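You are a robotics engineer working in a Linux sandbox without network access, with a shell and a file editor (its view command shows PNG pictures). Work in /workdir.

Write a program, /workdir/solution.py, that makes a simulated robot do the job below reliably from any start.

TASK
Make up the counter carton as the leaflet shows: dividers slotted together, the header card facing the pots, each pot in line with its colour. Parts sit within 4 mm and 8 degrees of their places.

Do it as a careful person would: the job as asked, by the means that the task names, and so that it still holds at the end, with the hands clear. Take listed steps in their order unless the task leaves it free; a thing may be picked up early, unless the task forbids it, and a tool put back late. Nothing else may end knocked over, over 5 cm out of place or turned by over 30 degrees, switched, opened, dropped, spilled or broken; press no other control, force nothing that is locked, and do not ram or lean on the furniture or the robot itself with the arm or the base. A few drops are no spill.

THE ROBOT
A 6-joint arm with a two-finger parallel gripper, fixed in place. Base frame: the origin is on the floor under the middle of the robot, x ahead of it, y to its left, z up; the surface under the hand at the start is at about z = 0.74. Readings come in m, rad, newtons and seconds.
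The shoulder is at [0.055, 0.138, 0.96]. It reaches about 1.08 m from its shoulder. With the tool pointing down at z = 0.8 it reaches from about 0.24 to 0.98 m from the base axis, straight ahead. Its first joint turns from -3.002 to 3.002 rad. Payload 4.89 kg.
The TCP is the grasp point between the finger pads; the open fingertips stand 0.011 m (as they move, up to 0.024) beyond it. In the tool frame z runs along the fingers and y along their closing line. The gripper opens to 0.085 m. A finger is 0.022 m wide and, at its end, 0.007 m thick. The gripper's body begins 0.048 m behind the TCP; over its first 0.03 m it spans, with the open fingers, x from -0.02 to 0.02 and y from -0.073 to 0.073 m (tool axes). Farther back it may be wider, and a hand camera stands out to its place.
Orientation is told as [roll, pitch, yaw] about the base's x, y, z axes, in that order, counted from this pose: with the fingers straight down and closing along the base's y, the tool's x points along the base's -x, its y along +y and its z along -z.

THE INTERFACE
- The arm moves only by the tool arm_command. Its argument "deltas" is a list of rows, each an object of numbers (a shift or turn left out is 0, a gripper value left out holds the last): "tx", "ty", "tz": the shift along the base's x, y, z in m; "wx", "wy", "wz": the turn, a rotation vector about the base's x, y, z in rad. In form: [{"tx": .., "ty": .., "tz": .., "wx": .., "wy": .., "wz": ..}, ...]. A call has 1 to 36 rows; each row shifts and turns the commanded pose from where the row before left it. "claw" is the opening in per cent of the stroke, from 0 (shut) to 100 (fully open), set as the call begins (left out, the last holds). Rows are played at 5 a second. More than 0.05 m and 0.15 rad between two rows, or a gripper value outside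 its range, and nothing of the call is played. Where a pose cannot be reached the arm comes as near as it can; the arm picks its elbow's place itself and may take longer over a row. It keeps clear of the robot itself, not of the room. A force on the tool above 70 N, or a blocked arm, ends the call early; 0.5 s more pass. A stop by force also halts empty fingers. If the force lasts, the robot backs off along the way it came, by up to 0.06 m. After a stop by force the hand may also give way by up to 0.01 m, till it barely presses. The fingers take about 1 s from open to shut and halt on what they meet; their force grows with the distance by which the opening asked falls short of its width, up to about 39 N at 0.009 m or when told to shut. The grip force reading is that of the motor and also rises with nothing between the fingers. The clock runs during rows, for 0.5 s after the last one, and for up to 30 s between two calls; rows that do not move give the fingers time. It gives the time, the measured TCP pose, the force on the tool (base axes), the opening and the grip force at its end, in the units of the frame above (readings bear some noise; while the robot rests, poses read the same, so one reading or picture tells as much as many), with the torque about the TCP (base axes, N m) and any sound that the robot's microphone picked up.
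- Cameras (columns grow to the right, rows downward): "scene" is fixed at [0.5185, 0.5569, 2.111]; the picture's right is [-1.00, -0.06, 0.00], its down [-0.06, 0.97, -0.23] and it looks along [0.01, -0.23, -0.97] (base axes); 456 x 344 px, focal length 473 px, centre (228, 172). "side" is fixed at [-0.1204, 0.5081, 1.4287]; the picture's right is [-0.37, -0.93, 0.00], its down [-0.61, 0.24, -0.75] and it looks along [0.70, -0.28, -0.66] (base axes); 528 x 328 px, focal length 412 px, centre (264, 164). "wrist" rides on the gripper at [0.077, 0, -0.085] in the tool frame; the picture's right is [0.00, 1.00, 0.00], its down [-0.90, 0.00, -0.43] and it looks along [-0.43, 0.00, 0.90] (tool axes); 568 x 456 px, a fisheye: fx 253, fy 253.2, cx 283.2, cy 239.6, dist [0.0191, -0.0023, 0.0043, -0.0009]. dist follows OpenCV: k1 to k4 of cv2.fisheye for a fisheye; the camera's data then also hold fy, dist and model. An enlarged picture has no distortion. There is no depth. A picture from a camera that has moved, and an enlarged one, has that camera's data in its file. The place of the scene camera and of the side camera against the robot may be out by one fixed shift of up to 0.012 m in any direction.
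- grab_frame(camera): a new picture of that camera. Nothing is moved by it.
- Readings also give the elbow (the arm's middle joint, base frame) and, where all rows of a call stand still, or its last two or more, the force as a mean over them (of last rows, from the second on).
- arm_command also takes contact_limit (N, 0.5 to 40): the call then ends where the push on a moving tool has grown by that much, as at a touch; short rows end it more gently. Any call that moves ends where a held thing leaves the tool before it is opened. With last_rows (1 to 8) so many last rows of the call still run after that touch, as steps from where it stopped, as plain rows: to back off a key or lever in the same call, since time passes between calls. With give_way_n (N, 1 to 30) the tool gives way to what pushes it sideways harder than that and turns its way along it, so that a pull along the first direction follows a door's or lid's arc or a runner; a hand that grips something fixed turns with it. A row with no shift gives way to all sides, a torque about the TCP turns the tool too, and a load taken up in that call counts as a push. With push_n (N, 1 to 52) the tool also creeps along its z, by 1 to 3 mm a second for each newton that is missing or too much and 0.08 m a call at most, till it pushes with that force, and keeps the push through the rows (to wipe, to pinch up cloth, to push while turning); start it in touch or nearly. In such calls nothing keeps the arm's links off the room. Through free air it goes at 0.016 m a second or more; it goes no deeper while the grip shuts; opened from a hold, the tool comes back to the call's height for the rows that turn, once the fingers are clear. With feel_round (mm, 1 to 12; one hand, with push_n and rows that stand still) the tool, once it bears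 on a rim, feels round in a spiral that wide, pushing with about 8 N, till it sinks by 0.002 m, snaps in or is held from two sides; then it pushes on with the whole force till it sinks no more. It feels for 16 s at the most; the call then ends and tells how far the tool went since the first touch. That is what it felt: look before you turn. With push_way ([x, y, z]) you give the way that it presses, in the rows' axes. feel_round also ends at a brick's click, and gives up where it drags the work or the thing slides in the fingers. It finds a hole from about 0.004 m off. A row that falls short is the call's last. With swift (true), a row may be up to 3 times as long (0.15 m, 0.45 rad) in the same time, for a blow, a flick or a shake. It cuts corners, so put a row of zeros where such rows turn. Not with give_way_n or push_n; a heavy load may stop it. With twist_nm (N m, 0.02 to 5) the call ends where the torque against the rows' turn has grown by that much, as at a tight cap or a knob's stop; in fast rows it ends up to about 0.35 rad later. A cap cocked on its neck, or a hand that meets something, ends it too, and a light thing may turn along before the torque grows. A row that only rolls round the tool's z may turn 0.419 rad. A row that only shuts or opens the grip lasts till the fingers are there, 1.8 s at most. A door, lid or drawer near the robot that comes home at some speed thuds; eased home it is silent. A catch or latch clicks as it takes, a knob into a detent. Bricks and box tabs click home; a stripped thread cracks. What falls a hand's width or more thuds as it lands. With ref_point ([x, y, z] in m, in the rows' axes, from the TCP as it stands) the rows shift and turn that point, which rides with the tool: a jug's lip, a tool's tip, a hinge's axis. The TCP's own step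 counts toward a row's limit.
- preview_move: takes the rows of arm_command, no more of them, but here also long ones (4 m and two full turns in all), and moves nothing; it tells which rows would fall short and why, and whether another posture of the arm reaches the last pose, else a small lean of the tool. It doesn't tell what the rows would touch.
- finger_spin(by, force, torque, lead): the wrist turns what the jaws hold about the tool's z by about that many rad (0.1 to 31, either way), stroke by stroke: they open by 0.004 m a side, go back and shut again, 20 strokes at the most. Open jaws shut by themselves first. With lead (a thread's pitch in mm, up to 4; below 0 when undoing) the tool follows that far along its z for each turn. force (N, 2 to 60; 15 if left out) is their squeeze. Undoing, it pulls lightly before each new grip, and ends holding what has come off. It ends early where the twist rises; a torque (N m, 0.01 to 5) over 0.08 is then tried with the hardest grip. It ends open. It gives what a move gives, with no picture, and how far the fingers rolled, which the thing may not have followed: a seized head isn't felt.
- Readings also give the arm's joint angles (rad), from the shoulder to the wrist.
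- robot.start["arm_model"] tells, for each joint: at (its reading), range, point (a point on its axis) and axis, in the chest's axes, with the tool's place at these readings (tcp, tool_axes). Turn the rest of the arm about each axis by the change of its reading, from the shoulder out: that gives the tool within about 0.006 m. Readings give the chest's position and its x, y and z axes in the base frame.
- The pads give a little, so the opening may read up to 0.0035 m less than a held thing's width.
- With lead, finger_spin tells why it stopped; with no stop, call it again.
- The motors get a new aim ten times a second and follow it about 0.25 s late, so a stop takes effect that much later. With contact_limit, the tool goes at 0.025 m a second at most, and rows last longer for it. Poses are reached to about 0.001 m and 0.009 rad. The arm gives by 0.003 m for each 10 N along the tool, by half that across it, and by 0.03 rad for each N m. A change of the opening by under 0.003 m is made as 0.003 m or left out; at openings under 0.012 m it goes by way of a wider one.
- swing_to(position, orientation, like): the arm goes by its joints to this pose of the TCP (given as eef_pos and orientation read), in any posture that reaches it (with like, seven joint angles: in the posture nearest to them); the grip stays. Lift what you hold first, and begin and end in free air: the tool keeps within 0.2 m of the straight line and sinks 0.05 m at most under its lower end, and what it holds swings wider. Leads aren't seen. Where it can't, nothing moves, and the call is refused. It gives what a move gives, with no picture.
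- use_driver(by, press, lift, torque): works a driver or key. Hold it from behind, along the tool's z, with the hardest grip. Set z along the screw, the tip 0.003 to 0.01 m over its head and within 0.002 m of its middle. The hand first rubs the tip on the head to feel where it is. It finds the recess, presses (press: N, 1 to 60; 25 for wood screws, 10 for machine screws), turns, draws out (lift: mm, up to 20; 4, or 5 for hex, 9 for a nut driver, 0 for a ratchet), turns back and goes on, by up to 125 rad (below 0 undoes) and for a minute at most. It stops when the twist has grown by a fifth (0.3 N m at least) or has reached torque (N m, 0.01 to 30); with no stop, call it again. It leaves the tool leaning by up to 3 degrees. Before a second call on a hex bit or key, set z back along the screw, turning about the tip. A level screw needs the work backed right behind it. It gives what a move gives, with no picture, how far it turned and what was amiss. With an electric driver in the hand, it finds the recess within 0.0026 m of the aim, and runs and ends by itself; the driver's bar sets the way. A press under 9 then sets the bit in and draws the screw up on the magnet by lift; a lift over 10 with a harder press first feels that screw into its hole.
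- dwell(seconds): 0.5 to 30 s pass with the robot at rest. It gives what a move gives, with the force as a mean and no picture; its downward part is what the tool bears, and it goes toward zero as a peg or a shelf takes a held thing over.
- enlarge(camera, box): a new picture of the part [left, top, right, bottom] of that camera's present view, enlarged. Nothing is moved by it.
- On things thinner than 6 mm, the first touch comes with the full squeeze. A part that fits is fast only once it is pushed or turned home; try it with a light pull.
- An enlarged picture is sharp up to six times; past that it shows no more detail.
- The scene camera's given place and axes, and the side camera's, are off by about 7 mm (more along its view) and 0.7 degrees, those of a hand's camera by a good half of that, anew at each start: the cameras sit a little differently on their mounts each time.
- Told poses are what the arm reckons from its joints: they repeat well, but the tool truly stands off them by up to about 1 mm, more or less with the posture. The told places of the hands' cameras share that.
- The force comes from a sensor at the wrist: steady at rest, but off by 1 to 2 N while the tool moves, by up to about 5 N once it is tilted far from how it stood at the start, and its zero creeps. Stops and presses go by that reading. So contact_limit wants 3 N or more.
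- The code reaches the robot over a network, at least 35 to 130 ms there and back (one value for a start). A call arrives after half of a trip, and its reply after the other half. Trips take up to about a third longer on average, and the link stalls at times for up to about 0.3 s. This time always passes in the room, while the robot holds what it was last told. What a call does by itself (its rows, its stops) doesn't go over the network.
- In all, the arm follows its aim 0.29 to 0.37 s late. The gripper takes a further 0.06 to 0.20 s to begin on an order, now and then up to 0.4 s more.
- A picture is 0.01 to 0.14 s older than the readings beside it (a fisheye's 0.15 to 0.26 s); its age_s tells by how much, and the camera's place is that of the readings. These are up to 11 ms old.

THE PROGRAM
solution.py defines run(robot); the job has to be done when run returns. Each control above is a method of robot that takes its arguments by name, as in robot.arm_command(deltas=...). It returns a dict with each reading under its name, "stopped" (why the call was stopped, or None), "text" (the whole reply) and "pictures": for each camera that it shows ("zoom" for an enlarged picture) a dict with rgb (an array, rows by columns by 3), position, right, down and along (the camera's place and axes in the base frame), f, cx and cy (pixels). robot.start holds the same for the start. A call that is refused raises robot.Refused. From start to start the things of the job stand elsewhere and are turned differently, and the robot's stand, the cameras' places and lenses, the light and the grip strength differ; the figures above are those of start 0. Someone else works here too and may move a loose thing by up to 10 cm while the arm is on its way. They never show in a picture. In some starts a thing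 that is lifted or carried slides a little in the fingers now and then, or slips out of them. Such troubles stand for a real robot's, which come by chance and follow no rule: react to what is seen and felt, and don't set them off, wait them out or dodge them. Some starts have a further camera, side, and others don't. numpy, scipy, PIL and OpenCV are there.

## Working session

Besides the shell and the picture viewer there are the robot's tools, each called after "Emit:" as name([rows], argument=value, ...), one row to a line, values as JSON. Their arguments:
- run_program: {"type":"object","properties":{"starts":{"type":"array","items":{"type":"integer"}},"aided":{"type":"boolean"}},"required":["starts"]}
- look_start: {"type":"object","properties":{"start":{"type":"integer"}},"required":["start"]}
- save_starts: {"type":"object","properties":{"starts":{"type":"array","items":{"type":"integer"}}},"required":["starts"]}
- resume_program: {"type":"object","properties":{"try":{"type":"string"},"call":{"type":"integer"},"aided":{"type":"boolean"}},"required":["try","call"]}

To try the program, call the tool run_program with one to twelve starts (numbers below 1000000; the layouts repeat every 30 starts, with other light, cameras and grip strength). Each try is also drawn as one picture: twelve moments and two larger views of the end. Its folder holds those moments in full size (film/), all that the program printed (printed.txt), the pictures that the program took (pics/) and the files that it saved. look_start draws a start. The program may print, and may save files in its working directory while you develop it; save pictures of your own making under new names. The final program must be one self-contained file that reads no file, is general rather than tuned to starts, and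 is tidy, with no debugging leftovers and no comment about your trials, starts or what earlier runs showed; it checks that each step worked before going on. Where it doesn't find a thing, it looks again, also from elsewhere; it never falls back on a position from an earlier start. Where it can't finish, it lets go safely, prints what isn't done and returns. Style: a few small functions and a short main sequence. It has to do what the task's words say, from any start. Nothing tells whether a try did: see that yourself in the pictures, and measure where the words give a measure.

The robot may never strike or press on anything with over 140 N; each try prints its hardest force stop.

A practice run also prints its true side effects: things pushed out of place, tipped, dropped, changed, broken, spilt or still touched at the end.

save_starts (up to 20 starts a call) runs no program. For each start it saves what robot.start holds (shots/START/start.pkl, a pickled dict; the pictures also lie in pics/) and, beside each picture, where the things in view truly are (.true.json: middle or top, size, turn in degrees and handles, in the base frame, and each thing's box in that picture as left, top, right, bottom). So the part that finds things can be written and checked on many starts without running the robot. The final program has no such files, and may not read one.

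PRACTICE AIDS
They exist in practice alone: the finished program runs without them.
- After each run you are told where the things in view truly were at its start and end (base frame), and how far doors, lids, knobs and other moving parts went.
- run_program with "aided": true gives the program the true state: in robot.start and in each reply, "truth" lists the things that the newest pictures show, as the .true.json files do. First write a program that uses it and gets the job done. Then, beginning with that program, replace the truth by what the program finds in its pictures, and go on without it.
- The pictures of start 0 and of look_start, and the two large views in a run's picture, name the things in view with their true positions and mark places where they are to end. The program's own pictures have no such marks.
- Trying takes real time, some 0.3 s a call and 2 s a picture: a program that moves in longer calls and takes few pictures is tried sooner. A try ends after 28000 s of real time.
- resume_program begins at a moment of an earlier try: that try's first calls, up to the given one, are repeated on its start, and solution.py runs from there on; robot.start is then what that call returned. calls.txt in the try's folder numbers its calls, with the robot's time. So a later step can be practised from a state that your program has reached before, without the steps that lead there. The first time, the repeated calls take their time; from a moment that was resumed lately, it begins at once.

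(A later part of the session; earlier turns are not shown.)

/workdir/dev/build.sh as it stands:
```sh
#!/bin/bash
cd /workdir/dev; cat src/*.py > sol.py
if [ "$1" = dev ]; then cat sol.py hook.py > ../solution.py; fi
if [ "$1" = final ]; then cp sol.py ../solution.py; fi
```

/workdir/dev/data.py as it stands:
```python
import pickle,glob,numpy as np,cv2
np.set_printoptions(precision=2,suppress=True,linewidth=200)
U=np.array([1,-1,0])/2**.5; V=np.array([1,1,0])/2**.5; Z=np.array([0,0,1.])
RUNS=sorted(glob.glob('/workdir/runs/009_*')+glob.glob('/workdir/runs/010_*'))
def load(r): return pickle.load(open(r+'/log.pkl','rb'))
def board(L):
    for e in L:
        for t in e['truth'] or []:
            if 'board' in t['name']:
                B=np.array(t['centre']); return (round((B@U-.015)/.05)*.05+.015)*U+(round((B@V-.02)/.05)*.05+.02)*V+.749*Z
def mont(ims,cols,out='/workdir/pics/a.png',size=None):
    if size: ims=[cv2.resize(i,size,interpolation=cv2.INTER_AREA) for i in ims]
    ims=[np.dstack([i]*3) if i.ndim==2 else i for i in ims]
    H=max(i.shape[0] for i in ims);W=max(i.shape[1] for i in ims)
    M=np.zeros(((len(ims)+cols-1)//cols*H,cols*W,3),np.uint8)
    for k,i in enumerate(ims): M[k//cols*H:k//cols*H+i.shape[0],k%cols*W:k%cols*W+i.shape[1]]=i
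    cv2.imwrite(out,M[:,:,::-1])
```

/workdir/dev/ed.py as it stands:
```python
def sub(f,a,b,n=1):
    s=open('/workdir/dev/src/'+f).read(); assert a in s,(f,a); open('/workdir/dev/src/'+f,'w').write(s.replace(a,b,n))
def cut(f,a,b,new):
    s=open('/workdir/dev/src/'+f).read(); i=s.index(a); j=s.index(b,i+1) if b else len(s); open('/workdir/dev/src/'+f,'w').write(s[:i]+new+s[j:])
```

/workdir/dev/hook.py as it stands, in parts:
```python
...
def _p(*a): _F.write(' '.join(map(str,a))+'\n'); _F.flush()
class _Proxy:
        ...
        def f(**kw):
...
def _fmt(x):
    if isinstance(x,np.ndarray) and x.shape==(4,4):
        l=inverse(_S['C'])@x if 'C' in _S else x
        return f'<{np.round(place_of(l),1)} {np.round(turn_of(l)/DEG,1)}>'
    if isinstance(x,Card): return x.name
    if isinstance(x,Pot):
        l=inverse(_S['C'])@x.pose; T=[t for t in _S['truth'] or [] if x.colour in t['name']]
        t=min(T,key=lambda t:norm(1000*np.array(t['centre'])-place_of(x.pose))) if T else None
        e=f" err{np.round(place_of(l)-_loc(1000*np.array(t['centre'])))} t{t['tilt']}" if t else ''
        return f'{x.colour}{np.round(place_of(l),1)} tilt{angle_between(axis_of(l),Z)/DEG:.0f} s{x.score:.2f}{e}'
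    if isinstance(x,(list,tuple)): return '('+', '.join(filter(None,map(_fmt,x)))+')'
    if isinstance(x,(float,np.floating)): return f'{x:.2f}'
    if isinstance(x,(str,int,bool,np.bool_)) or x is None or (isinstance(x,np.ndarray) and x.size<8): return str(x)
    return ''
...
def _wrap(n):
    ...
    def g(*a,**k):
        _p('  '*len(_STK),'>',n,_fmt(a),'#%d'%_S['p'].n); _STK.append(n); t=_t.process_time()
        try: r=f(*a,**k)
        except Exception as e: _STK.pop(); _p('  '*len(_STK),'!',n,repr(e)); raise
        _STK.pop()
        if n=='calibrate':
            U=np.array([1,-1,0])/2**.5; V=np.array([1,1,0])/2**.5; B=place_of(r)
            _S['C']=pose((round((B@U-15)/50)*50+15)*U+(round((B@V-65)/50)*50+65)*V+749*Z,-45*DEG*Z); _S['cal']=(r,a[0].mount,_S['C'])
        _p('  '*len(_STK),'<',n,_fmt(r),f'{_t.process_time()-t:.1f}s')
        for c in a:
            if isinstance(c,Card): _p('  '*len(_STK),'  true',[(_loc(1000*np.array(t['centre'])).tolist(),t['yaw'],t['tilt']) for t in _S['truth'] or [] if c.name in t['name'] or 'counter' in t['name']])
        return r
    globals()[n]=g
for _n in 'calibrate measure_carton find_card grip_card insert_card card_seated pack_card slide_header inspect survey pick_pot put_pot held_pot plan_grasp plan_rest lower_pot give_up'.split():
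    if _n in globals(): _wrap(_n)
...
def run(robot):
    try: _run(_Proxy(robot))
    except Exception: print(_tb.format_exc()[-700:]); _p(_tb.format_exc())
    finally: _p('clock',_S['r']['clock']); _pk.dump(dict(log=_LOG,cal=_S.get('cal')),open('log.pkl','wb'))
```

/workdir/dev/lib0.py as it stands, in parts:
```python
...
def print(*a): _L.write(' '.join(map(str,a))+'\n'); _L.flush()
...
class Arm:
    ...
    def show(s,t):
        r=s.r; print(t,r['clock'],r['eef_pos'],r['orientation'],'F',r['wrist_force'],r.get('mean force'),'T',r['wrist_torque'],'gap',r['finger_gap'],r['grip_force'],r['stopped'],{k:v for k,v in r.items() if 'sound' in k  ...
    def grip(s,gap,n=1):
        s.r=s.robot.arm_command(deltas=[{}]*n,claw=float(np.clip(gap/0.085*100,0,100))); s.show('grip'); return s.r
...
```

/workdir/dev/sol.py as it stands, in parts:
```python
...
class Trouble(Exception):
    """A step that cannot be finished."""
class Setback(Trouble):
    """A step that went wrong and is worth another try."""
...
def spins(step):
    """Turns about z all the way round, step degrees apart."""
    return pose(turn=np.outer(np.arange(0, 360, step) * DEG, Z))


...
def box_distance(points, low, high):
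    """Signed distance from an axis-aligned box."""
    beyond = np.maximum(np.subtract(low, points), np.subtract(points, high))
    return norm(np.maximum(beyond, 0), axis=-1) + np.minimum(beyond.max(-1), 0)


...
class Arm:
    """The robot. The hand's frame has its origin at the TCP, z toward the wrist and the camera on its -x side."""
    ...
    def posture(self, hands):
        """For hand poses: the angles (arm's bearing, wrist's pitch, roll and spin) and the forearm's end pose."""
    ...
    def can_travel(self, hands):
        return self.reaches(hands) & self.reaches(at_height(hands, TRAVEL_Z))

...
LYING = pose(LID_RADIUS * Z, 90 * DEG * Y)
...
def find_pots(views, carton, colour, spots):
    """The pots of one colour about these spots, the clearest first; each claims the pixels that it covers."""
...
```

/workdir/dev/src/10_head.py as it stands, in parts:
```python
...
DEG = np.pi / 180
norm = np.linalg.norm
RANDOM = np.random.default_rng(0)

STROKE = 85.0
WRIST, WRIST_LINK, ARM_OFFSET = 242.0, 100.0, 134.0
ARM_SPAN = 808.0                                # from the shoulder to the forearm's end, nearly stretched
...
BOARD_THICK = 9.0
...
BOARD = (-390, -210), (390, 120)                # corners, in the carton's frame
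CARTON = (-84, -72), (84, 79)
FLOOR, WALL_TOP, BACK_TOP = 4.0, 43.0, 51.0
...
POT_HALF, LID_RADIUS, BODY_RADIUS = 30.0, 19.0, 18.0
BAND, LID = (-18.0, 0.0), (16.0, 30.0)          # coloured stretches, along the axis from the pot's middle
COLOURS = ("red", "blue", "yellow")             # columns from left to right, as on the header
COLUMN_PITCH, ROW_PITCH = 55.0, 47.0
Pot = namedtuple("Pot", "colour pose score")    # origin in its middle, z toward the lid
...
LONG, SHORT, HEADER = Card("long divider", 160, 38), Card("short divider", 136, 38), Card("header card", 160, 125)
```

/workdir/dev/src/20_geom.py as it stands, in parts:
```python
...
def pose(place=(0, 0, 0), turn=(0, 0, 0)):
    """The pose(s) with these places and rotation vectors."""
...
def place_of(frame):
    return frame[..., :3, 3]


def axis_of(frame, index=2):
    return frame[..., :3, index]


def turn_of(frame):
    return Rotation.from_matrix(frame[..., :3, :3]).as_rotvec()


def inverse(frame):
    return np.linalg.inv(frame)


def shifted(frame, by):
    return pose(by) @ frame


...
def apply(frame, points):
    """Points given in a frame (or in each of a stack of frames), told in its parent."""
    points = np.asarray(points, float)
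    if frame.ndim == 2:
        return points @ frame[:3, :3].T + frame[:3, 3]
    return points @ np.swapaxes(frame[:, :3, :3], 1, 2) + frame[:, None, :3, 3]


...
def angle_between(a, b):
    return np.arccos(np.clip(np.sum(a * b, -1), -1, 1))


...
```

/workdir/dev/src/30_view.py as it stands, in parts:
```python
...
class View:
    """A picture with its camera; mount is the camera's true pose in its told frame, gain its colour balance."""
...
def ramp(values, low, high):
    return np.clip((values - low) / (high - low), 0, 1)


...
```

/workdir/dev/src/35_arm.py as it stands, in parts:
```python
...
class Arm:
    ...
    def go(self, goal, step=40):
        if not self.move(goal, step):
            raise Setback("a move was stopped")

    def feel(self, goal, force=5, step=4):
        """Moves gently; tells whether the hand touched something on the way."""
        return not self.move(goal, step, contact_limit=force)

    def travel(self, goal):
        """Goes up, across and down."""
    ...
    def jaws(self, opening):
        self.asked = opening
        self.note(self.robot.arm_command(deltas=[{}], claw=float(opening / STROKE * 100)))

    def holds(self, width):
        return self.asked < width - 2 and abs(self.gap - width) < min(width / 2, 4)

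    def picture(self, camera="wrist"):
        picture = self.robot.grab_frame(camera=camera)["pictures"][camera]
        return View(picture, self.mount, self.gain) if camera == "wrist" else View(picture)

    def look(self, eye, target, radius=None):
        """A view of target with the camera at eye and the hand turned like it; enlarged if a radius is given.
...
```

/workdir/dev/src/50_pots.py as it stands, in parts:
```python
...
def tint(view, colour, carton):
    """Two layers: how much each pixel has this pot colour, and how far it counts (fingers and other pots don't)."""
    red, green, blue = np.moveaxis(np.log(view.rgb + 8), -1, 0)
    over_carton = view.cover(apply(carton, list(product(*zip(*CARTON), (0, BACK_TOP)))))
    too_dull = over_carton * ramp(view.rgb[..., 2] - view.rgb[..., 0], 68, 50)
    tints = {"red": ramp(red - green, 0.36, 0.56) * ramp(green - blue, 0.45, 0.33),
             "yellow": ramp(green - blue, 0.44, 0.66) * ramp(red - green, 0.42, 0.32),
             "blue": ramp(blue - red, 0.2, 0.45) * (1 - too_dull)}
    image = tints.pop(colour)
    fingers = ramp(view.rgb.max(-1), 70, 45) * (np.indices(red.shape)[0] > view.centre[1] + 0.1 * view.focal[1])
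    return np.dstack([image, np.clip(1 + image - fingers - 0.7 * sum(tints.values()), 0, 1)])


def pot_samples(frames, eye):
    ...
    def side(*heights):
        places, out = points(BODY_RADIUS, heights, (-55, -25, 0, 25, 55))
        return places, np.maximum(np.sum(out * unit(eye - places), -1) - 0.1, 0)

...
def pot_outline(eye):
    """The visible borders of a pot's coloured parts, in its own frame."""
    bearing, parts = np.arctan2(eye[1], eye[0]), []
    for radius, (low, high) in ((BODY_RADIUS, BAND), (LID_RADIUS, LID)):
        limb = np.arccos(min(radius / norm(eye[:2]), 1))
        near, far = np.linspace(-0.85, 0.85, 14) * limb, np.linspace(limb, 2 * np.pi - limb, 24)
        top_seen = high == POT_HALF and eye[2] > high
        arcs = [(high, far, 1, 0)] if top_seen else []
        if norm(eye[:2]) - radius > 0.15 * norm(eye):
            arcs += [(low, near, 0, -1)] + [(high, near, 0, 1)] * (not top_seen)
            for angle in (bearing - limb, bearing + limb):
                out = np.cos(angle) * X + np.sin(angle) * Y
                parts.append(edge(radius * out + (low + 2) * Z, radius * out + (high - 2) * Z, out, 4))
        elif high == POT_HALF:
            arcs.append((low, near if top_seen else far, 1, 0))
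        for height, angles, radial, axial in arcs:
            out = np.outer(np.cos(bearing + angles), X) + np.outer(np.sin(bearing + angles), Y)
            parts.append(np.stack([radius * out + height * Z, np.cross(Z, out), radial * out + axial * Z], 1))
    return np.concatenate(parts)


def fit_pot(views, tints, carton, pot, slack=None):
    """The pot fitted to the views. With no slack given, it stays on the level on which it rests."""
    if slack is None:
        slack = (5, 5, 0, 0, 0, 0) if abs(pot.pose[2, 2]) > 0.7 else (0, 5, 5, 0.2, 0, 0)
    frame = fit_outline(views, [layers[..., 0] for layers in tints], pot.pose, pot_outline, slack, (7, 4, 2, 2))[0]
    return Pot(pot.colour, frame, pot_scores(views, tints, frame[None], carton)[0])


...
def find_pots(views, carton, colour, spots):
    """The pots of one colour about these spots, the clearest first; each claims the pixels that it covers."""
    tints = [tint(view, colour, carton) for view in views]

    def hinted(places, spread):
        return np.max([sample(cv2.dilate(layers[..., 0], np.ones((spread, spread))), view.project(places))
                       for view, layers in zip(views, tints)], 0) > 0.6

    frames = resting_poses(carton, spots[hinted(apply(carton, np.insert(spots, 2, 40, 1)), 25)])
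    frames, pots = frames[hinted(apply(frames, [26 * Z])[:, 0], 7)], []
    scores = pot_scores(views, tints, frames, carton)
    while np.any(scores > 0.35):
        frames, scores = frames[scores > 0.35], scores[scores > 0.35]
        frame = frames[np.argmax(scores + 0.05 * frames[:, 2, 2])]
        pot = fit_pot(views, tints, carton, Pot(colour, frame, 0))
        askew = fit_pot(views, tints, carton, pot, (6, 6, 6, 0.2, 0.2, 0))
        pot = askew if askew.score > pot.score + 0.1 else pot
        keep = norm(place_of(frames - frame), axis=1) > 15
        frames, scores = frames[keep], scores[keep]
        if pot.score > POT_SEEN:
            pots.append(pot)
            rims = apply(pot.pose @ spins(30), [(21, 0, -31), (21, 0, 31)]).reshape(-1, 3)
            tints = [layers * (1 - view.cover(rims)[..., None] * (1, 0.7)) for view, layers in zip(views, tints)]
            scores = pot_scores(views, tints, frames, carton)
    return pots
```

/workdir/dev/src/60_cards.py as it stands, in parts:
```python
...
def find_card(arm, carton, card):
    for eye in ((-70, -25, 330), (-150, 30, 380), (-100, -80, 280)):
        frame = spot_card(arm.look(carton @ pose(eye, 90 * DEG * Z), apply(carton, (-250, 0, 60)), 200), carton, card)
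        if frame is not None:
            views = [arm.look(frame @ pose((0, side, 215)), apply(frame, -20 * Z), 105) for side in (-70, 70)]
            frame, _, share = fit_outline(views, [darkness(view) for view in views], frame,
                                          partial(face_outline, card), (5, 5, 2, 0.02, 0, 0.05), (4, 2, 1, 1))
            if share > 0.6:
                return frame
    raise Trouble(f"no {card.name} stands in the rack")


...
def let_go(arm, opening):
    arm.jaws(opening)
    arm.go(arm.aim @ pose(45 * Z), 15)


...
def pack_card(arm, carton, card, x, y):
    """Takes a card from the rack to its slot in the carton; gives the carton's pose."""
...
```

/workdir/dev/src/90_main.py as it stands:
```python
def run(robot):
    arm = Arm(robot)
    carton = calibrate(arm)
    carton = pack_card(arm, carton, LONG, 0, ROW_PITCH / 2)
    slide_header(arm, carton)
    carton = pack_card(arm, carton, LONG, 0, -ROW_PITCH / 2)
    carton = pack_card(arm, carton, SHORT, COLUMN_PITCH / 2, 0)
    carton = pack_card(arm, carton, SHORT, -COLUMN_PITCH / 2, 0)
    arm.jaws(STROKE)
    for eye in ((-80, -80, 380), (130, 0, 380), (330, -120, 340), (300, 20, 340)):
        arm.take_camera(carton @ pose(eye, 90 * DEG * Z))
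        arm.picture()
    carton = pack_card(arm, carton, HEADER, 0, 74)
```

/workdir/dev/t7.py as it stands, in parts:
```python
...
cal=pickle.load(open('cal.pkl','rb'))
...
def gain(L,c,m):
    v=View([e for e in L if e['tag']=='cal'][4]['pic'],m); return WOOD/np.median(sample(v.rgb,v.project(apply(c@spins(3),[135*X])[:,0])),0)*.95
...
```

View /workdir/pics/a.png

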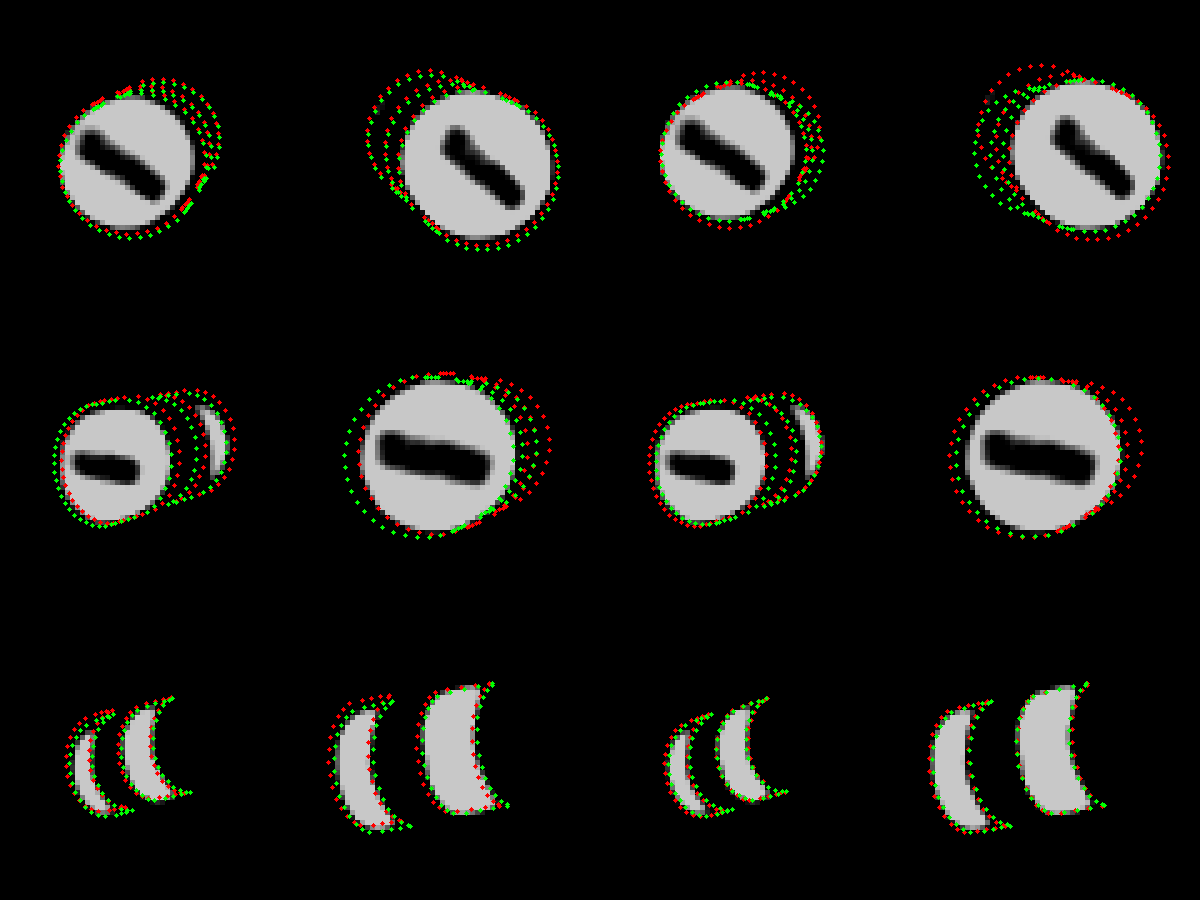

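```bash
cd /workdir/dev && python - <<'E'
from ed import *
sub('50_pots.py','ramp(blue - red, 0.2, 0.45)','ramp(blue - red, 0.12, 0.34)')
sub('50_pots.py','-1) - 0.1, 0)','-1) - 0.3, 0)')
sub('50_pots.py','''        if norm(eye[:2]) - radius > 0.15 * norm(eye):''','''        slant = (norm(eye[:2]) - radius) / norm(eye - high * Z)
        if slant > 0.35:''')
sub('50_pots.py','elif high == POT_HALF:','elif high == POT_HALF and (slant < 0.12 or not top_seen):')
sub('50_pots.py','''        pot = askew if askew.score > pot.score + 0.1 else pot
''','''        if askew.score > pot.score + 0.15 and angle_between(axis_of(askew.pose), axis_of(pot.pose)) > 10 * DEG:
            pot = askew
''')
E
./build.sh; python t7.py | cut -c1-170 & cat > t9.py <<'E'
from t7 import *
from collections import defaultdict
E=defaultdict(list); rng=np.random.default_rng(0)
for r in RUNS:
    L=load(r); c,m=cal[r]; g=gain(L,c,m)
    for e in L:
        if e['tag'] not in('pot','potheld','potabove'): continue
        p=np.array(e['pos'])*1000; t=min([t for t in e['truth'] if 'pot' in t['name']],key=lambda t:norm(np.array(t['centre'])*1000-p))
        q=np.array(t['centre'])*1000
        if norm((q-p)[:2])>6: continue
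        col=t['name'].split()[0]; v=View(e['pic'],m,g); F=pose(q,e['ori'][2]*Z)
        if e['tag']=='pot': P=fit_pot([v],[tint(v,col,c)],c,Pot(col,F@pose([*rng.uniform(-3,3,2),0]),0))
        else: P=fit_pot([v],[tint(v,col,c)],c,Pot(col,F@pose([rng.uniform(-2,2),0,rng.uniform(0,6)],rng.uniform(-.06,.06)*Y),0),(4,.3,6,0,.1,0))
        D=inverse(F)@P.pose; E[e['tag'],col].append([*place_of(D),turn_of(D)[1]/DEG,apply(D,-30*Z)[0],P.score])
for k in sorted(E):
    a=np.array(E[k]); print(k,len(a),'mean',a.mean(0),'sd',a.std(0),'max',abs(a).max(0)[:5],'minscore',a[:,-1].min().round(2))
E
python t9.py; wait
```

```text
('pot', 'blue') 30 mean [ 0.03 -0.37  0.    0.    0.03  0.9 ] sd [1.1  0.6  0.   0.   1.1  0.01] max [2.85 1.52 0.   0.   2.85] minscore 0.88
('pot', 'red') 28 mean [ 0.1  -0.04  0.    0.    0.1   0.91] sd [1.18 0.51 0.   0.   1.18 0.01] max [2.58 1.25 0.   0.   2.58] minscore 0.86
('pot', 'yellow') 28 mean [-0.24 -0.23  0.    0.   -0.24  0.91] sd [1.09 0.47 0.   0.   1.09 0.02] max [2.99 0.9  0.   0.   2.99] minscore 0.84
('potabove', 'blue') 30 mean [ 3.6  -0.03 -5.25  3.9   1.56  0.67] sd [1.57 0.15 2.12 3.74 1.24 0.12] max [ 7.45  0.42 10.41 13.85  4.85] minscore 0.33
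('potabove', 'red') 28 mean [ 0.22 -0.05 -1.74  2.27 -0.97  0.92] sd [0.78 0.26 1.21 0.59 0.69 0.  ] max [1.66 0.54 4.21 3.17 2.75] minscore 0.91
('potabove', 'yellow') 27 mean [ 1.3  -0.14 -3.28  2.44  0.02  0.92] sd [0.64 0.29 0.82 0.39 0.68 0.  ] max [2.29 0.87 6.   3.03 1.89] minscore 0.91
('potheld', 'blue') 30 mean [ 0.8  -0.19 -2.9   2.17 -0.33  0.89] sd [0.64 0.18 1.08 0.29 0.68 0.08] max [1.77 0.63 5.36 2.83 2.01] minscore 0.54
('potheld', 'red') 28 mean [ 1.   -0.   -3.1   2.48 -0.3   0.92] sd [0.58 0.27 0.97 0.31 0.58 0.01] max [2.23 0.7  4.75 3.19 1.63] minscore 0.89
('potheld', 'yellow') 28 mean [ 1.29 -0.04 -3.11  2.42  0.03  0.91] sd [1.16 0.24 1.89 1.23 0.71 0.02] max [3.93 0.59 5.49 3.74 1.97] minscore 0.86
start1 2 8.0s n=9 min=0.85 err=2.3 FP [] MISS []
start1 1 4.9s n=9 min=0.78 err=2.5 FP [('r', [-394, 49, 30], 0.55, 1.0), ('b', [-435, 183, 10], 0.6, 0.0), ('y', [-408, 168, 21], 0.59, 1.0)] MISS []
start2 2 6.3s n=8 min=0.86 err=2.7 FP [('r', [-470, -84, 10], 0.65, 0.0)] MISS [('y', [447, -115, 10], 90)]
start2 1 4.1s n=9 min=0.56 err=2.4 FP [('r', [-400, 49, 30], 0.55, 1.0), ('b', [-432, 180, 10], 0.58, 0.0)] MISS []
start3 2 7.1s n=9 min=0.89 err=2.7 FP [('r', [-468, -84, 10], 0.62, 0.0)] MISS []
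start3 1 4.0s n=9 min=0.74 err=2.1 FP [('b', [-431, 183, 10], 0.6, 0.0), ('y', [-409, 168, 21], 0.6, 1.0)] MISS []
start4 2 6.6s n=9 min=0.82 err=3.0 FP [('r', [-466, -84, 10], 0.56, 0.0), ('r', [-461, -70, 10], 0.56, 0.0)] MISS []
start4 1 4.0s n=9 min=0.69 err=2.3 FP [('b', [-435, 183, 10], 0.61, 0.0), ('y', [-408, 166, 21], 0.55, 1.0)] MISS []
rt1006 2 6.7s n=9 min=0.76 err=2.4 FP [('r', [-466, -84, 10], 0.57, 0.0)] MISS []
rt1006 1 3.7s n=8 min=0.81 err=1.7 FP [('b', [-443, 181, 10], 0.56, 0.0), ('b', [23, 279, 10], 0.61, 0.0), ('b', [-392, 163, 10], 0.55, 0.0), ('y', [86, -56, 73], 0.69, 1
tart11 2 6.9s n=9 min=0.65 err=1.8 FP [('r', [-467, -83, 10], 0.6, 0.0)] MISS []
tart11 1 3.9s n=9 min=0.75 err=2.2 FP [('r', [72, 217, 10], 0.63, 0.0), ('b', [101, 213, 10], 0.56, 0.0), ('b', [-443, 180, 10], 0.56, 0.0), ('y', [-427, 169, 21], 0.58, 
art118 2 7.0s n=9 min=0.84 err=1.4 FP [('r', [-381, -83, 30], 0.58, 1.0)] MISS []
art118 1 5.0s n=9 min=0.78 err=2.2 FP [('b', [-437, 19, 10], 0.55, 0.0), ('b', [-476, 195, 3], 0.57, -0.2), ('y', [-428, 168, 21], 0.56, 1.0)] MISS []
tart13 2 7.3s n=9 min=0.72 err=3.8 FP [('r', [-465, -84, 10], 0.57, 0.0)] MISS []
tart13 1 3.3s n=9 min=0.76 err=3.5 FP [('b', [-445, 182, 10], 0.6, 0.0), ('y', [-424, 168, 21], 0.62, 1.0)] MISS []
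tart17 2 7.7s n=9 min=0.67 err=1.8 FP [] MISS []
tart17 1 4.0s n=8 min=0.70 err=2.0 FP [('r', [416, 143, 10], 0.68, 0.0), ('b', [-439, 183, 10], 0.58, 0.0), ('y', [-419, 167, 21], 0.55, 1.0)] MISS [('r', [384, 94, 31], 
tart50 2 7.5s n=9 min=0.64 err=2.5 FP [('r', [-465, -84, 10], 0.58, 0.0)] MISS []
tart50 1 3.5s n=9 min=0.71 err=2.3 FP [('r', [8, 193, 10], 0.55, 0.0), ('b', [-450, 183, 10], 0.61, 0.0), ('y', [-425, 170, 21], 0.58, 1.0)] MISS []
start7 2 7.6s n=9 min=0.84 err=2.2 FP [('r', [-472, -84, 10], 0.62, 0.0)] MISS []
start7 1 3.3s n=9 min=0.77 err=2.0 FP [('b', [-453, 190, 10], 0.6, 0.0), ('b', [-397, 162, 10], 0.56, 0.0), ('y', [-428, 170, 21], 0.6, 1.0)] MISS []
tart86 2 7.2s n=9 min=0.64 err=2.7 FP [('r', [-467, -84, 10], 0.62, 0.0)] MISS []
tart86 1 4.0s n=9 min=0.68 err=2.7 FP [('b', [-447, 182, 10], 0.61, 0.0), ('y', [-425, 169, 21], 0.58, 1.0)] MISS []
```

```bash
cd /workdir/dev && cat > src/55_plan.py <<'E'
# ---------------------------------------------------------------- planning

class Site:
    """What is known of the work place: the carton's pose and the pots."""

    GROUND = [((-2000, -2000, -100), (2000, 2000, -BOARD_THICK)), ((*BOARD[0], -100), (*BOARD[1], 0))]
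    BOXES = [((*CARTON[0], -100), (*CARTON[1], WALL_TOP)), ((-84, 76, -100), (84, 79, BACK_TOP)),
             ((-95, -83, -100), (95, 90, 14)),                                          # the carton's stops
             ((-365, -80, -100), (-138, -64, 14)), ((-365, 14, -100), (-138, 30, 14)),  # the rack
             ((-360, -110, -100), (-342, 165, 130)),                                    # the header in it
             ((560, -400, -100), (900, 400, 100))]                                      # other people's things

    def __init__(self, carton):
        self.carton, self.pots = carton, []

    def distance(self, points, boxes):
        """From the nearest of these boxes, the pots and the leaflet that leans behind the board."""
        local = apply(inverse(self.carton), points)
        leaflet = apply(inverse(pose((0, 170, -BOARD_THICK), 55 * DEG * X)), local)
        nearest = box_distance(leaflet, (-330, 0, -300), (330, 320, 0))
        for box in boxes:
            nearest = np.minimum(nearest, box_distance(local, *box))
        for pot in self.pots:
            x, y, z = np.moveaxis(apply(inverse(pot.pose), points), -1, 0)
            size = np.array([LID_RADIUS, POT_HALF])
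            nearest = np.minimum(nearest, box_distance(np.stack([np.hypot(x, y), z], -1), -size, size))
        return nearest


def hand_spheres(opening):
    """The open hand as spheres: middles and radii. The fingertips stand as far out as on a pot."""
    half, tip = opening / 2, -FINGERTIP
    finger = [(x, half + radius, tip + z, radius) for x in (-7.5, 7.5) for z, radius in ((3.5, 3.5), (13, 4.5), (26, 6))]
    finger += [(0, half + 4, tip + 4, 4), (0, half + 12, tip + 47, 15), (0, 44 + half / 4, 55, 20)]
    spheres = np.array(finger + [(x, -y, z, radius) for x, y, z, radius in finger] +
                       [(0, 0, 66, 20), (0, 0, 110, 44), (0, 0, 170, 44), (0, 0, WRIST, 64), (-84, 0, 98, 30)])
    return spheres[:, :3], spheres[:, 3]


def hand_costs(arm, site, hands, opening):
    """How awkward it is to come to these poses along the fingers; infinite where it can't be done."""
    costs = np.full(len(hands), np.inf)
    able = arm.can_travel(hands) & (hands[:, 2, 2] > np.cos(56 * DEG))
    if able.any():
        hands, (middles, radii) = hands[able], hand_spheres(opening)
        angles, forearms = arm.posture(hands)
        points = np.concatenate([apply(hands, middles), apply(forearms, [0 * Y, ARM_OFFSET * Y])], 1)
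        radii = np.append(radii, (58, 58))
        room = (site.distance(points, site.BOXES) - radii) / (1 + radii / 20)
        height = (Site(site.carton).distance(points, site.GROUND) - radii) / (1 + radii / 20)
        awkward = (np.sum(np.exp(-room / 3), 1) + np.sum(np.exp(-height / 3), 1) / 3 + 0.1 * abs(angles[:, 3])
                   + ramp(norm(place_of(forearms) - arm.shoulder, axis=1), ARM_SPAN - 25, ARM_SPAN))
        costs[able] = np.where(np.minimum(room, height).min(1) > 0.5, awkward, np.inf)
    return costs


def grasps(stations, depths, rolls, leans):
    """Hand poses in a pot's frame: along its axis, deep in the fingers, round its axis and leaning from its lid."""
    station, depth, roll, lean = np.array(list(product(stations, depths, rolls, leans)), float).T[..., None]
    return pose(station * Z, roll * DEG * Z) @ pose(turn=lean * DEG * Y) @ pose(depth * Z)


def plan_grasp(arm, site, pot, opening):
    """The hand's pose in the pot's frame: as near as it can come to a grip on the lid from above."""
    options = grasps((23, 0, -18), (11, 16), range(0, 360, 5), range(-145, 146, 5))
    lean, station = angle_between(axis_of(options), Z), apply(options, [-11 * Z])[:, 0, 2]
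    costs = hand_costs(arm, site, pot.pose @ options, opening) + 6 * lean + abs(station - 23) / 20
    if np.isinf(costs.min()):
        raise Setback(f"the hand can't get at a {pot.colour} pot")
    return options[costs.argmin()]


def plan_rest(arm, site, grasp, cell):
    """Where the held pot goes: into the cell if the grip suits, else onto the board, fit for a better grip."""
    if angle_between(axis_of(grasp), Z) < 8 * DEG and site.distance(place_of(cell), []) > LID_RADIUS:
        costs = hand_costs(arm, site, cell @ spins(3) @ grasp, NARROW)
        if np.isfinite(costs.min()):
            return cell @ spins(3)[costs.argmin()]
    feet = site.carton @ pose(np.mgrid[-300:360:25, -170:90:25, :1].reshape(3, -1).T)
    room = site.distance(place_of(feet) + 10 * Z, site.BOXES)
    roll = pose(turn=np.arctan2(grasp[0, 1], grasp[1, 1]) * Z)
    for attitude, needs, leans in ((pose(POT_HALF * Z), 30, [0]), (LYING @ roll, 42, (-45, 45)),
                                   (LYING @ roll @ spins(180)[1], 42, (-45, 45))):
        rests = (feet[room > needs, None] @ spins(20) @ attitude).reshape(-1, 4, 4)
        costs = hand_costs(arm, site, rests @ grasp, WIDE) + np.repeat(100 / room[room > needs], 18)
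        costs += np.min([hand_costs(arm, site, rests @ inverse(roll) @ again, WIDE)
                         for again in grasps([23], [13], [0], leans)], 0)
        if np.isfinite(costs.min()):
            return rests[costs.argmin()]
    raise Trouble("there is no room to put a pot down")


E
python - <<'E'
from ed import *
sub('10_head.py','STROKE = 85.0\n','STROKE, WIDE, NARROW = 85.0, 54.0, 44.0         # openings: in full, round a loose pot, round one in the carton\nFINGERTIP = 22.5                                # beyond the TCP\n')
E
./build.sh; cat > t10.py <<'E'
from data import *
from sol import *
import time,sys
LAY=pickle.load(open('lay.pkl','rb'))
arm=Arm.__new__(Arm); arm.shoulder=np.array([60,0,960.])
for s in map(int,sys.argv[1:]):
    c,T=LAY[s]; site=Site(pose(c,-45*DEG*Z)); C=site.carton
    for t in T:
        if 'pot' in t['name']:
            l=apply(inverse(C),np.array(t['centre'])*1000)
            F=C@pose([*l[:2],30]) if t['tilt']<10 else C@pose([*l[:2],-9],(0 if l[0]>400 else 90)*DEG*Z)@LYING
            site.pots.append(Pot(t['name'].split()[0],F,1))
    out=[];t0=time.time(); done=[]
    for k,col in enumerate(COLOURS):
        for y in (47,0,-47):
            cell=C@pose(((k-1)*55,y,34)); steps=[]
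            pot=min([p for p in site.pots if p.colour==col and not any(p is d for d in done)],key=lambda p:norm(place_of(p.pose-cell)))
            for i in range(5):
                site.pots=[p for p in site.pots if p is not pot]
                try: g=plan_grasp(arm,site,pot,WIDE); rest=plan_rest(arm,site,g,cell)
                except Trouble as e: steps.append('FAIL '+str(e)); break
                h=pot.pose@g; a,f=arm.posture(h[None])
                steps.append(f"th{angle_between(axis_of(g),Z)/DEG:.0f} s{apply(g,-11*Z)[2]:.0f} tilt{angle_between(axis_of(h),Z)/DEG:.0f} roll{np.arcsin(h[2,1])/DEG:.0f} spin{a[0,3]/DEG:.0f} sp{norm(place_of(f[0])-arm.shoulder):.0f}")
                pot=Pot(col,rest,1); site.pots.append(pot)
                if norm(place_of(rest-cell))<1: done.append(pot); break
            if len(steps)>1 or 'FAIL' in steps[0]: out.append(' > '.join(steps[:-1] if 'th0' in steps[-1] else steps))
    print(s,f'{time.time()-t0:.0f}s',' | '.join(out),flush=True)
E
export OMP_NUM_THREADS=1; python t10.py 26 20 7 25 13 2 0 & python t10.py 11 16 22 17 9 12 28; wait
```

```text
26 10s th20 s23 tilt20 roll0 spin6 sp792 | th90 s23 tilt20 roll20 spin-27 sp779 > th35 s23 tilt55 roll0 spin-84 sp708 | th120 s-20 tilt33 roll15 spin-43 sp802 > th35 s23 tilt55 roll-0 spin-40 sp763
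11 11s th90 s23 tilt15 roll15 spin-20 sp778 > th35 s27 tilt56 roll10 spin-15 sp780 | th20 s23 tilt20 roll0 spin8 sp793 | th100 s-19 tilt18 roll-15 spin46 sp790 > th35 s23 tilt55 roll5 spin-33 sp780
20 10s th70 s25 tilt25 roll15 spin-22 sp785 > th40 s27 tilt50 roll5 spin-29 sp773 | th110 s-20 tilt25 roll-15 spin38 sp782 > th40 s27 tilt50 roll5 spin-17 sp778
16 11s th95 s-18 tilt16 roll-15 spin37 sp790 > th40 s27 tilt51 roll10 spin-9 sp781 | th100 s22 tilt22 roll20 spin-44 sp793 > th40 s27 tilt51 roll10 spin-9 sp781
7 10s th105 s-19 tilt21 roll-15 spin36 sp786 > th35 s23 tilt55 roll0 spin0 sp711 | th15 s23 tilt15 roll0 spin-1 sp774
22 10s th75 s-17 tilt15 roll0 spin40 sp779 > th35 s23 tilt55 roll0 spin-1 sp497
25 10s th10 s23 tilt10 roll0 spin6 sp789 | th115 s21 tilt29 roll15 spin-39 sp791 > th35 s27 tilt56 roll10 spin-15 sp780
17 10s th30 s23 tilt30 roll0 spin8 sp785 | th10 s23 tilt10 roll0 spin-1 sp774 | th85 s23 tilt16 roll15 spin-21 sp778 > th35 s23 tilt55 roll0 spin-40 sp763
13 10s th95 s-18 tilt16 roll-15 spin43 sp789 > th35 s23 tilt55 roll0 spin-53 sp764 | th110 s21 tilt25 roll15 spin-37 sp797 > th35 s27 tilt56 roll10 spin-15 sp780
9 11s th85 s-18 tilt11 roll-10 spin42 sp783 > th40 s27 tilt51 roll10 spin-16 sp779 | th75 s24 tilt18 roll10 spin-26 sp781 > th45 s27 tilt45 roll0 spin6 sp782
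2 8s th100 s22 tilt18 roll15 spin-27 sp788 > th35 s23 tilt55 roll5 spin-36 sp773
12 8s th10 s23 tilt10 roll0 spin-0 sp782 | th20 s23 tilt20 roll0 spin-2 sp783
0 8s 
28 8s th20 s23 tilt20 roll0 spin10 sp790
```

```bash
cd /workdir/dev && cat > src/70_potsteps.py <<'E'
# ---------------------------------------------------------------- packing pots

def note_pots(site, views, middle, radius):
    """Replaces what is known of the pots within radius of middle by what the views show."""
    spots = np.mgrid[-330:600:7, -270:300:7].reshape(2, -1).T.astype(float)
    spots = spots[norm(spots - apply(inverse(site.carton), middle)[:2], axis=1) < radius + 35]
    found = [pot for colour in COLOURS for pot in find_pots(views, site.carton, colour, spots)
             if apart(pot, middle) < radius + 10]
    site.pots = found + [pot for pot in site.pots if apart(pot, middle) > radius
                         and all(apart(pot, place_of(new.pose)) > 25 for new in found)]


def apart(pot, place):
    return norm((place_of(pot.pose) - place)[:2])


def survey(arm, site):
    """Looks the whole work place over, each time from slightly other places."""
    arm.jaws(STROKE)
    views = []
    for x, y in ((-120, -70), (80, 10), (220, -130), (400, -110), (330, 60)):
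        eye = site.carton @ pose(RANDOM.uniform(-25, 25, 3) + (x, y, 330), 75 * DEG * Z)
        views.append(arm.look(eye, apply(eye, -330 * Z)))
    note_pots(site, views, place_of(site.carton), 1000)


def inspect(arm, site, place):
    """Looks closely at the pots round a place."""
    arm.jaws(STROKE)
    facing = pose(place, np.arctan2(*(place - arm.shoulder)[1::-1]) * Z)
    note_pots(site, [arm.look(facing @ pose((-20, side, 220)), place) for side in (-55, 55)], place, 100)


def refit(arm, site, pot):
    view = arm.picture()
    found = fit_pot([view], [tint(view, pot.colour, site.carton)], site.carton, pot)
    if found.score < 0.45 or apart(found, place_of(pot.pose)) > 6:
        raise Setback(f"a {pot.colour} pot is not where it was")
    return found


def pick_pot(arm, site, pot):
    """Grips and lifts the pot; gives the hand's pose in its frame."""
    opening = NARROW if box_distance(place_of(inverse(site.carton) @ pot.pose)[:2], *CARTON) < 0 else WIDE
    grasp = plan_grasp(arm, site, pot, opening)
    arm.travel(pot.pose @ grasp @ pose(60 * Z))
    arm.jaws(opening)
    pot = refit(arm, site, pot)
    arm.go(pot.pose @ grasp @ pose(45 * Z))
    if arm.feel(pot.pose @ grasp, 5, 5):
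        if norm(place_of(arm.hand - pot.pose @ grasp)) > 6:
            raise Setback("the fingers met something beside a pot")
        arm.go(arm.aim @ pose(2 * Z))
    pot = refit(arm, site, pot)
    along, _, down = place_of(inverse(arm.hand) @ pot.pose)
    arm.jaws(POT_SQUEEZE)
    if not arm.holds(2 * BODY_RADIUS):
        raise Setback("the fingers missed a pot")
    arm.go(shifted(arm.aim, 60 * Z), 15)
    return pose(turn=turn_of(grasp)) @ pose((-along, 0, -down))


def lower_pot(arm, rest, grasp):
    """Sets the held pot down, unless it meets something on the way; tells whether it did."""
    hand = rest @ grasp
    arm.travel(shifted(hand, 80 * Z))
    arm.feel(shifted(hand, -6 * Z))
    if arm.hand[2, 3] - hand[2, 3] > 20 and arm.holds(2 * BODY_RADIUS):
        return False
    let_go(arm, NARROW)
    return True


def move_pot(arm, site, pot, cell):
    """Takes a pot to the cell, or a step nearer to that; gives the place where it is to be looked for."""
    grasp = pick_pot(arm, site, pot)
    for _ in range(5):
        rest = plan_rest(arm, site, grasp, cell)
        if lower_pot(arm, rest, grasp):
            return place_of(rest)
        site.pots.append(Pot(None, rest, 0))
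    raise Trouble("a pot could not be set down")


def sits(pot, colour, cell):
    return (pot.colour == colour and norm(place_of(pot.pose - cell)) < 3
            and angle_between(axis_of(pot.pose), Z) < 6 * DEG)


def pack_pots(arm, site):
    survey(arm, site)
    for _ in range(50):
        cells = [(colour, site.carton @ pose((COLUMN_PITCH * (column - 1), ROW_PITCH * row, FLOOR + POT_HALF)))
                 for column, colour in enumerate(COLOURS) for row in (1, 0, -1)]
        empty = [cell for cell in cells if not any(sits(pot, *cell) for pot in site.pots)]
        if not empty:
            return
        colour, cell = empty[0]
        spare = [pot for pot in site.pots if pot.colour and not any(sits(pot, *other) for other in cells)
                 and (pot.colour == colour or apart(pot, place_of(cell)) < 35)]
        try:
            if not spare:
                raise Setback(f"no {colour} pot is in sight")
            pot = min(spare, key=lambda pot: apart(pot, place_of(cell)))
            site.pots = [other for other in site.pots if other is not pot]
            place = move_pot(arm, site, pot, cell if pot.colour == colour else None)
            in_cell = norm(place - place_of(cell)) < 1
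            inspect(arm, site, apply(site.carton, POT_HALF * Z) if in_cell else place)
        except Setback as setback:
            print(setback)
            let_go(arm, max(arm.gap, NARROW))
            survey(arm, site)
    raise Trouble("not every pot is in its cell")


E
python - <<'E'
from ed import *
sub('55_plan.py','''0.1 * abs(angles[:, 3])
''','''0.1 * abs(angles[:, 3])
                   + 4 * angle_between(axis_of(hands), Z) ** 2 + 5 * abs(hands[:, 2, 1])
''')
sub('55_plan.py','''    if angle_between(axis_of(grasp), Z) < 8 * DEG and site''','''    if cell is not None and axis_of(grasp)[2] > np.cos(8 * DEG) and site''')
sub('10_head.py','BAND, LID','POT_SQUEEZE = 30.0                              # the opening asked for to hold a pot\nBAND, LID')
sub('60_cards.py','((-70, -25, 330),','((-40, -25, 330),')
sub('35_arm.py','float(opening / STROKE * 100)','float(min(opening / STROKE, 1) * 100)')
cut('90_main.py','    arm.jaws(STROKE)','    carton = pack_card(arm, carton, HEADER','''    pack_pots(arm, Site(carton))
''')
s=open('hook.py').read()
s=s.replace("lower_pot give_up","lower_pot refit move_pot give_up")
s=s.replace("        for c in a:\n","""        if n in('inspect','survey'):
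            for q in a[1].pots:
                if q.colour and (n=='survey' or apart(q,a[2])<110): _p('  '*len(_STK),'    =',_fmt(q))
        for c in a:\n""")
s=s.replace("if 'C' in _S else x","if 'C' in _S and x[2,3]>400 else x")
s=s.replace("print(_tb.format_exc()[-700:])","print(_tb.format_exc()[-200:])")
open('hook.py','w').write(s)
E
./build.sh dev
```

```text
(no output)
```

Emit:
run_program(starts=[56], aided=true)

```text
start 56: the program ran to its end; ended at 2181 s after 1003 calls; force stops 0; side effects: none; picture: runs/013_start56/film.png
truly, at the start (base frame, m): long divider middle [0.569, 0.407, 0.768], turned -135.0 degrees; short divider middle [0.605, 0.371, 0.768], turned -135.0 degrees; long divider middle [0.499, 0.477, 0.768], turned -135.0 degrees; short divider middle [0.534, 0.442, 0.768], turned -135.0 degrees; red bolt pot middle [0.871, 0.076, 0.779], turned -168.0 degrees; red bolt pot middle [1.034, 0.122, 0.779], turned -159.0 degrees; red bolt pot middle [0.644, 0.128, 0.779], turned 90.0 degrees; blue nut pot middle [0.899, -0.017, 0.779], turned -61.0 degrees; blue nut pot middle [0.795, 0.156, 0.779], turned -81.0 degrees; blue nut pot middle [0.977, -0.094, 0.758], turned -132.0 degrees; yellow washer pot middle [1.097, 0.025, 0.758], turned -132.0 degrees; yellow washer pot middle [0.924, 0.251, 0.779], turned -161.0 degrees; yellow washer pot middle [0.803, -0.019, 0.779], turned 153.0 degrees; header card middle [0.461, 0.515, 0.811], turned 45.0 degrees
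truly, at the end (base frame, m): long divider middle [0.745, 0.299, 0.772], turned 135.0 degrees; short divider middle [0.749, 0.263, 0.772], turned -135.0 degrees; long divider middle [0.712, 0.266, 0.772], turned 135.0 degrees; short divider middle [0.709, 0.303, 0.772], turned -135.0 degrees; red bolt pot middle [0.691, 0.322, 0.783], turned -132.0 degrees; red bolt pot middle [0.657, 0.289, 0.783], turned -139.0 degrees; red bolt pot middle [0.723, 0.356, 0.783], turned 120.0 degrees; blue nut pot middle [0.729, 0.283, 0.783], turned -35.0 degrees; blue nut pot middle [0.761, 0.316, 0.783], turned -78.0 degrees; blue nut pot middle [0.696, 0.25, 0.783], turned -137.0 degrees; yellow washer pot middle [1.097, 0.025, 0.758], turned -132.0 degrees; yellow washer pot middle [0.8, 0.278, 0.783], turned -151.0 degrees; yellow washer pot middle [0.768, 0.244, 0.783], turned 174.0 degrees; header card middle [0.532, 0.582, 0.811], turned 45.0 degrees; carton leaflet middle [0.998, 0.406, 0.873], turned -45.0 degrees; counter carton middle [0.731, 0.285, 0.774], turned -45.0 degrees
a move was stopped
a move was stopped
a move was stopped
a blue pot is not where it was
a move was stopped
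no yellow pot is in sight
no yellow pot is in sight
no yellow pot is in sight
no yellow pot is in sight
no yellow pot is in sight
the hand can't get at a yellow pot
the hand can't get at a yellow pot
no yellow pot is in sight
no yellow pot is in sight
no yellow pot is in sight
no yellow pot is in sight
no yellow pot is in sight
no yellow pot is in sight
no yellow pot is in sight
no yellow pot is in sight
no yellow pot is in sight
no yellow pot is in sight
the hand can't get at a yellow pot
no yellow pot is in sight
no yellow pot is in sight
no yellow pot is in sight
no yellow pot is in sight
the hand can't get at a yellow pot
no yellow pot is in sight
no yellow pot is in sight
no yellow pot is in sight
no yellow pot is in sight
no yellow pot is in sight
no yellow pot is in sight
no yellow pot is in sight
ots(arm, Site(carton))
    ~~~~~~~~~^^^^^^^^^^^^^^^^^^^
  File "solution.py", line 895, in pack_pots
    raise Trouble("not every pot is in its cell")
<run_path>.Trouble: not every pot is in its cell
```

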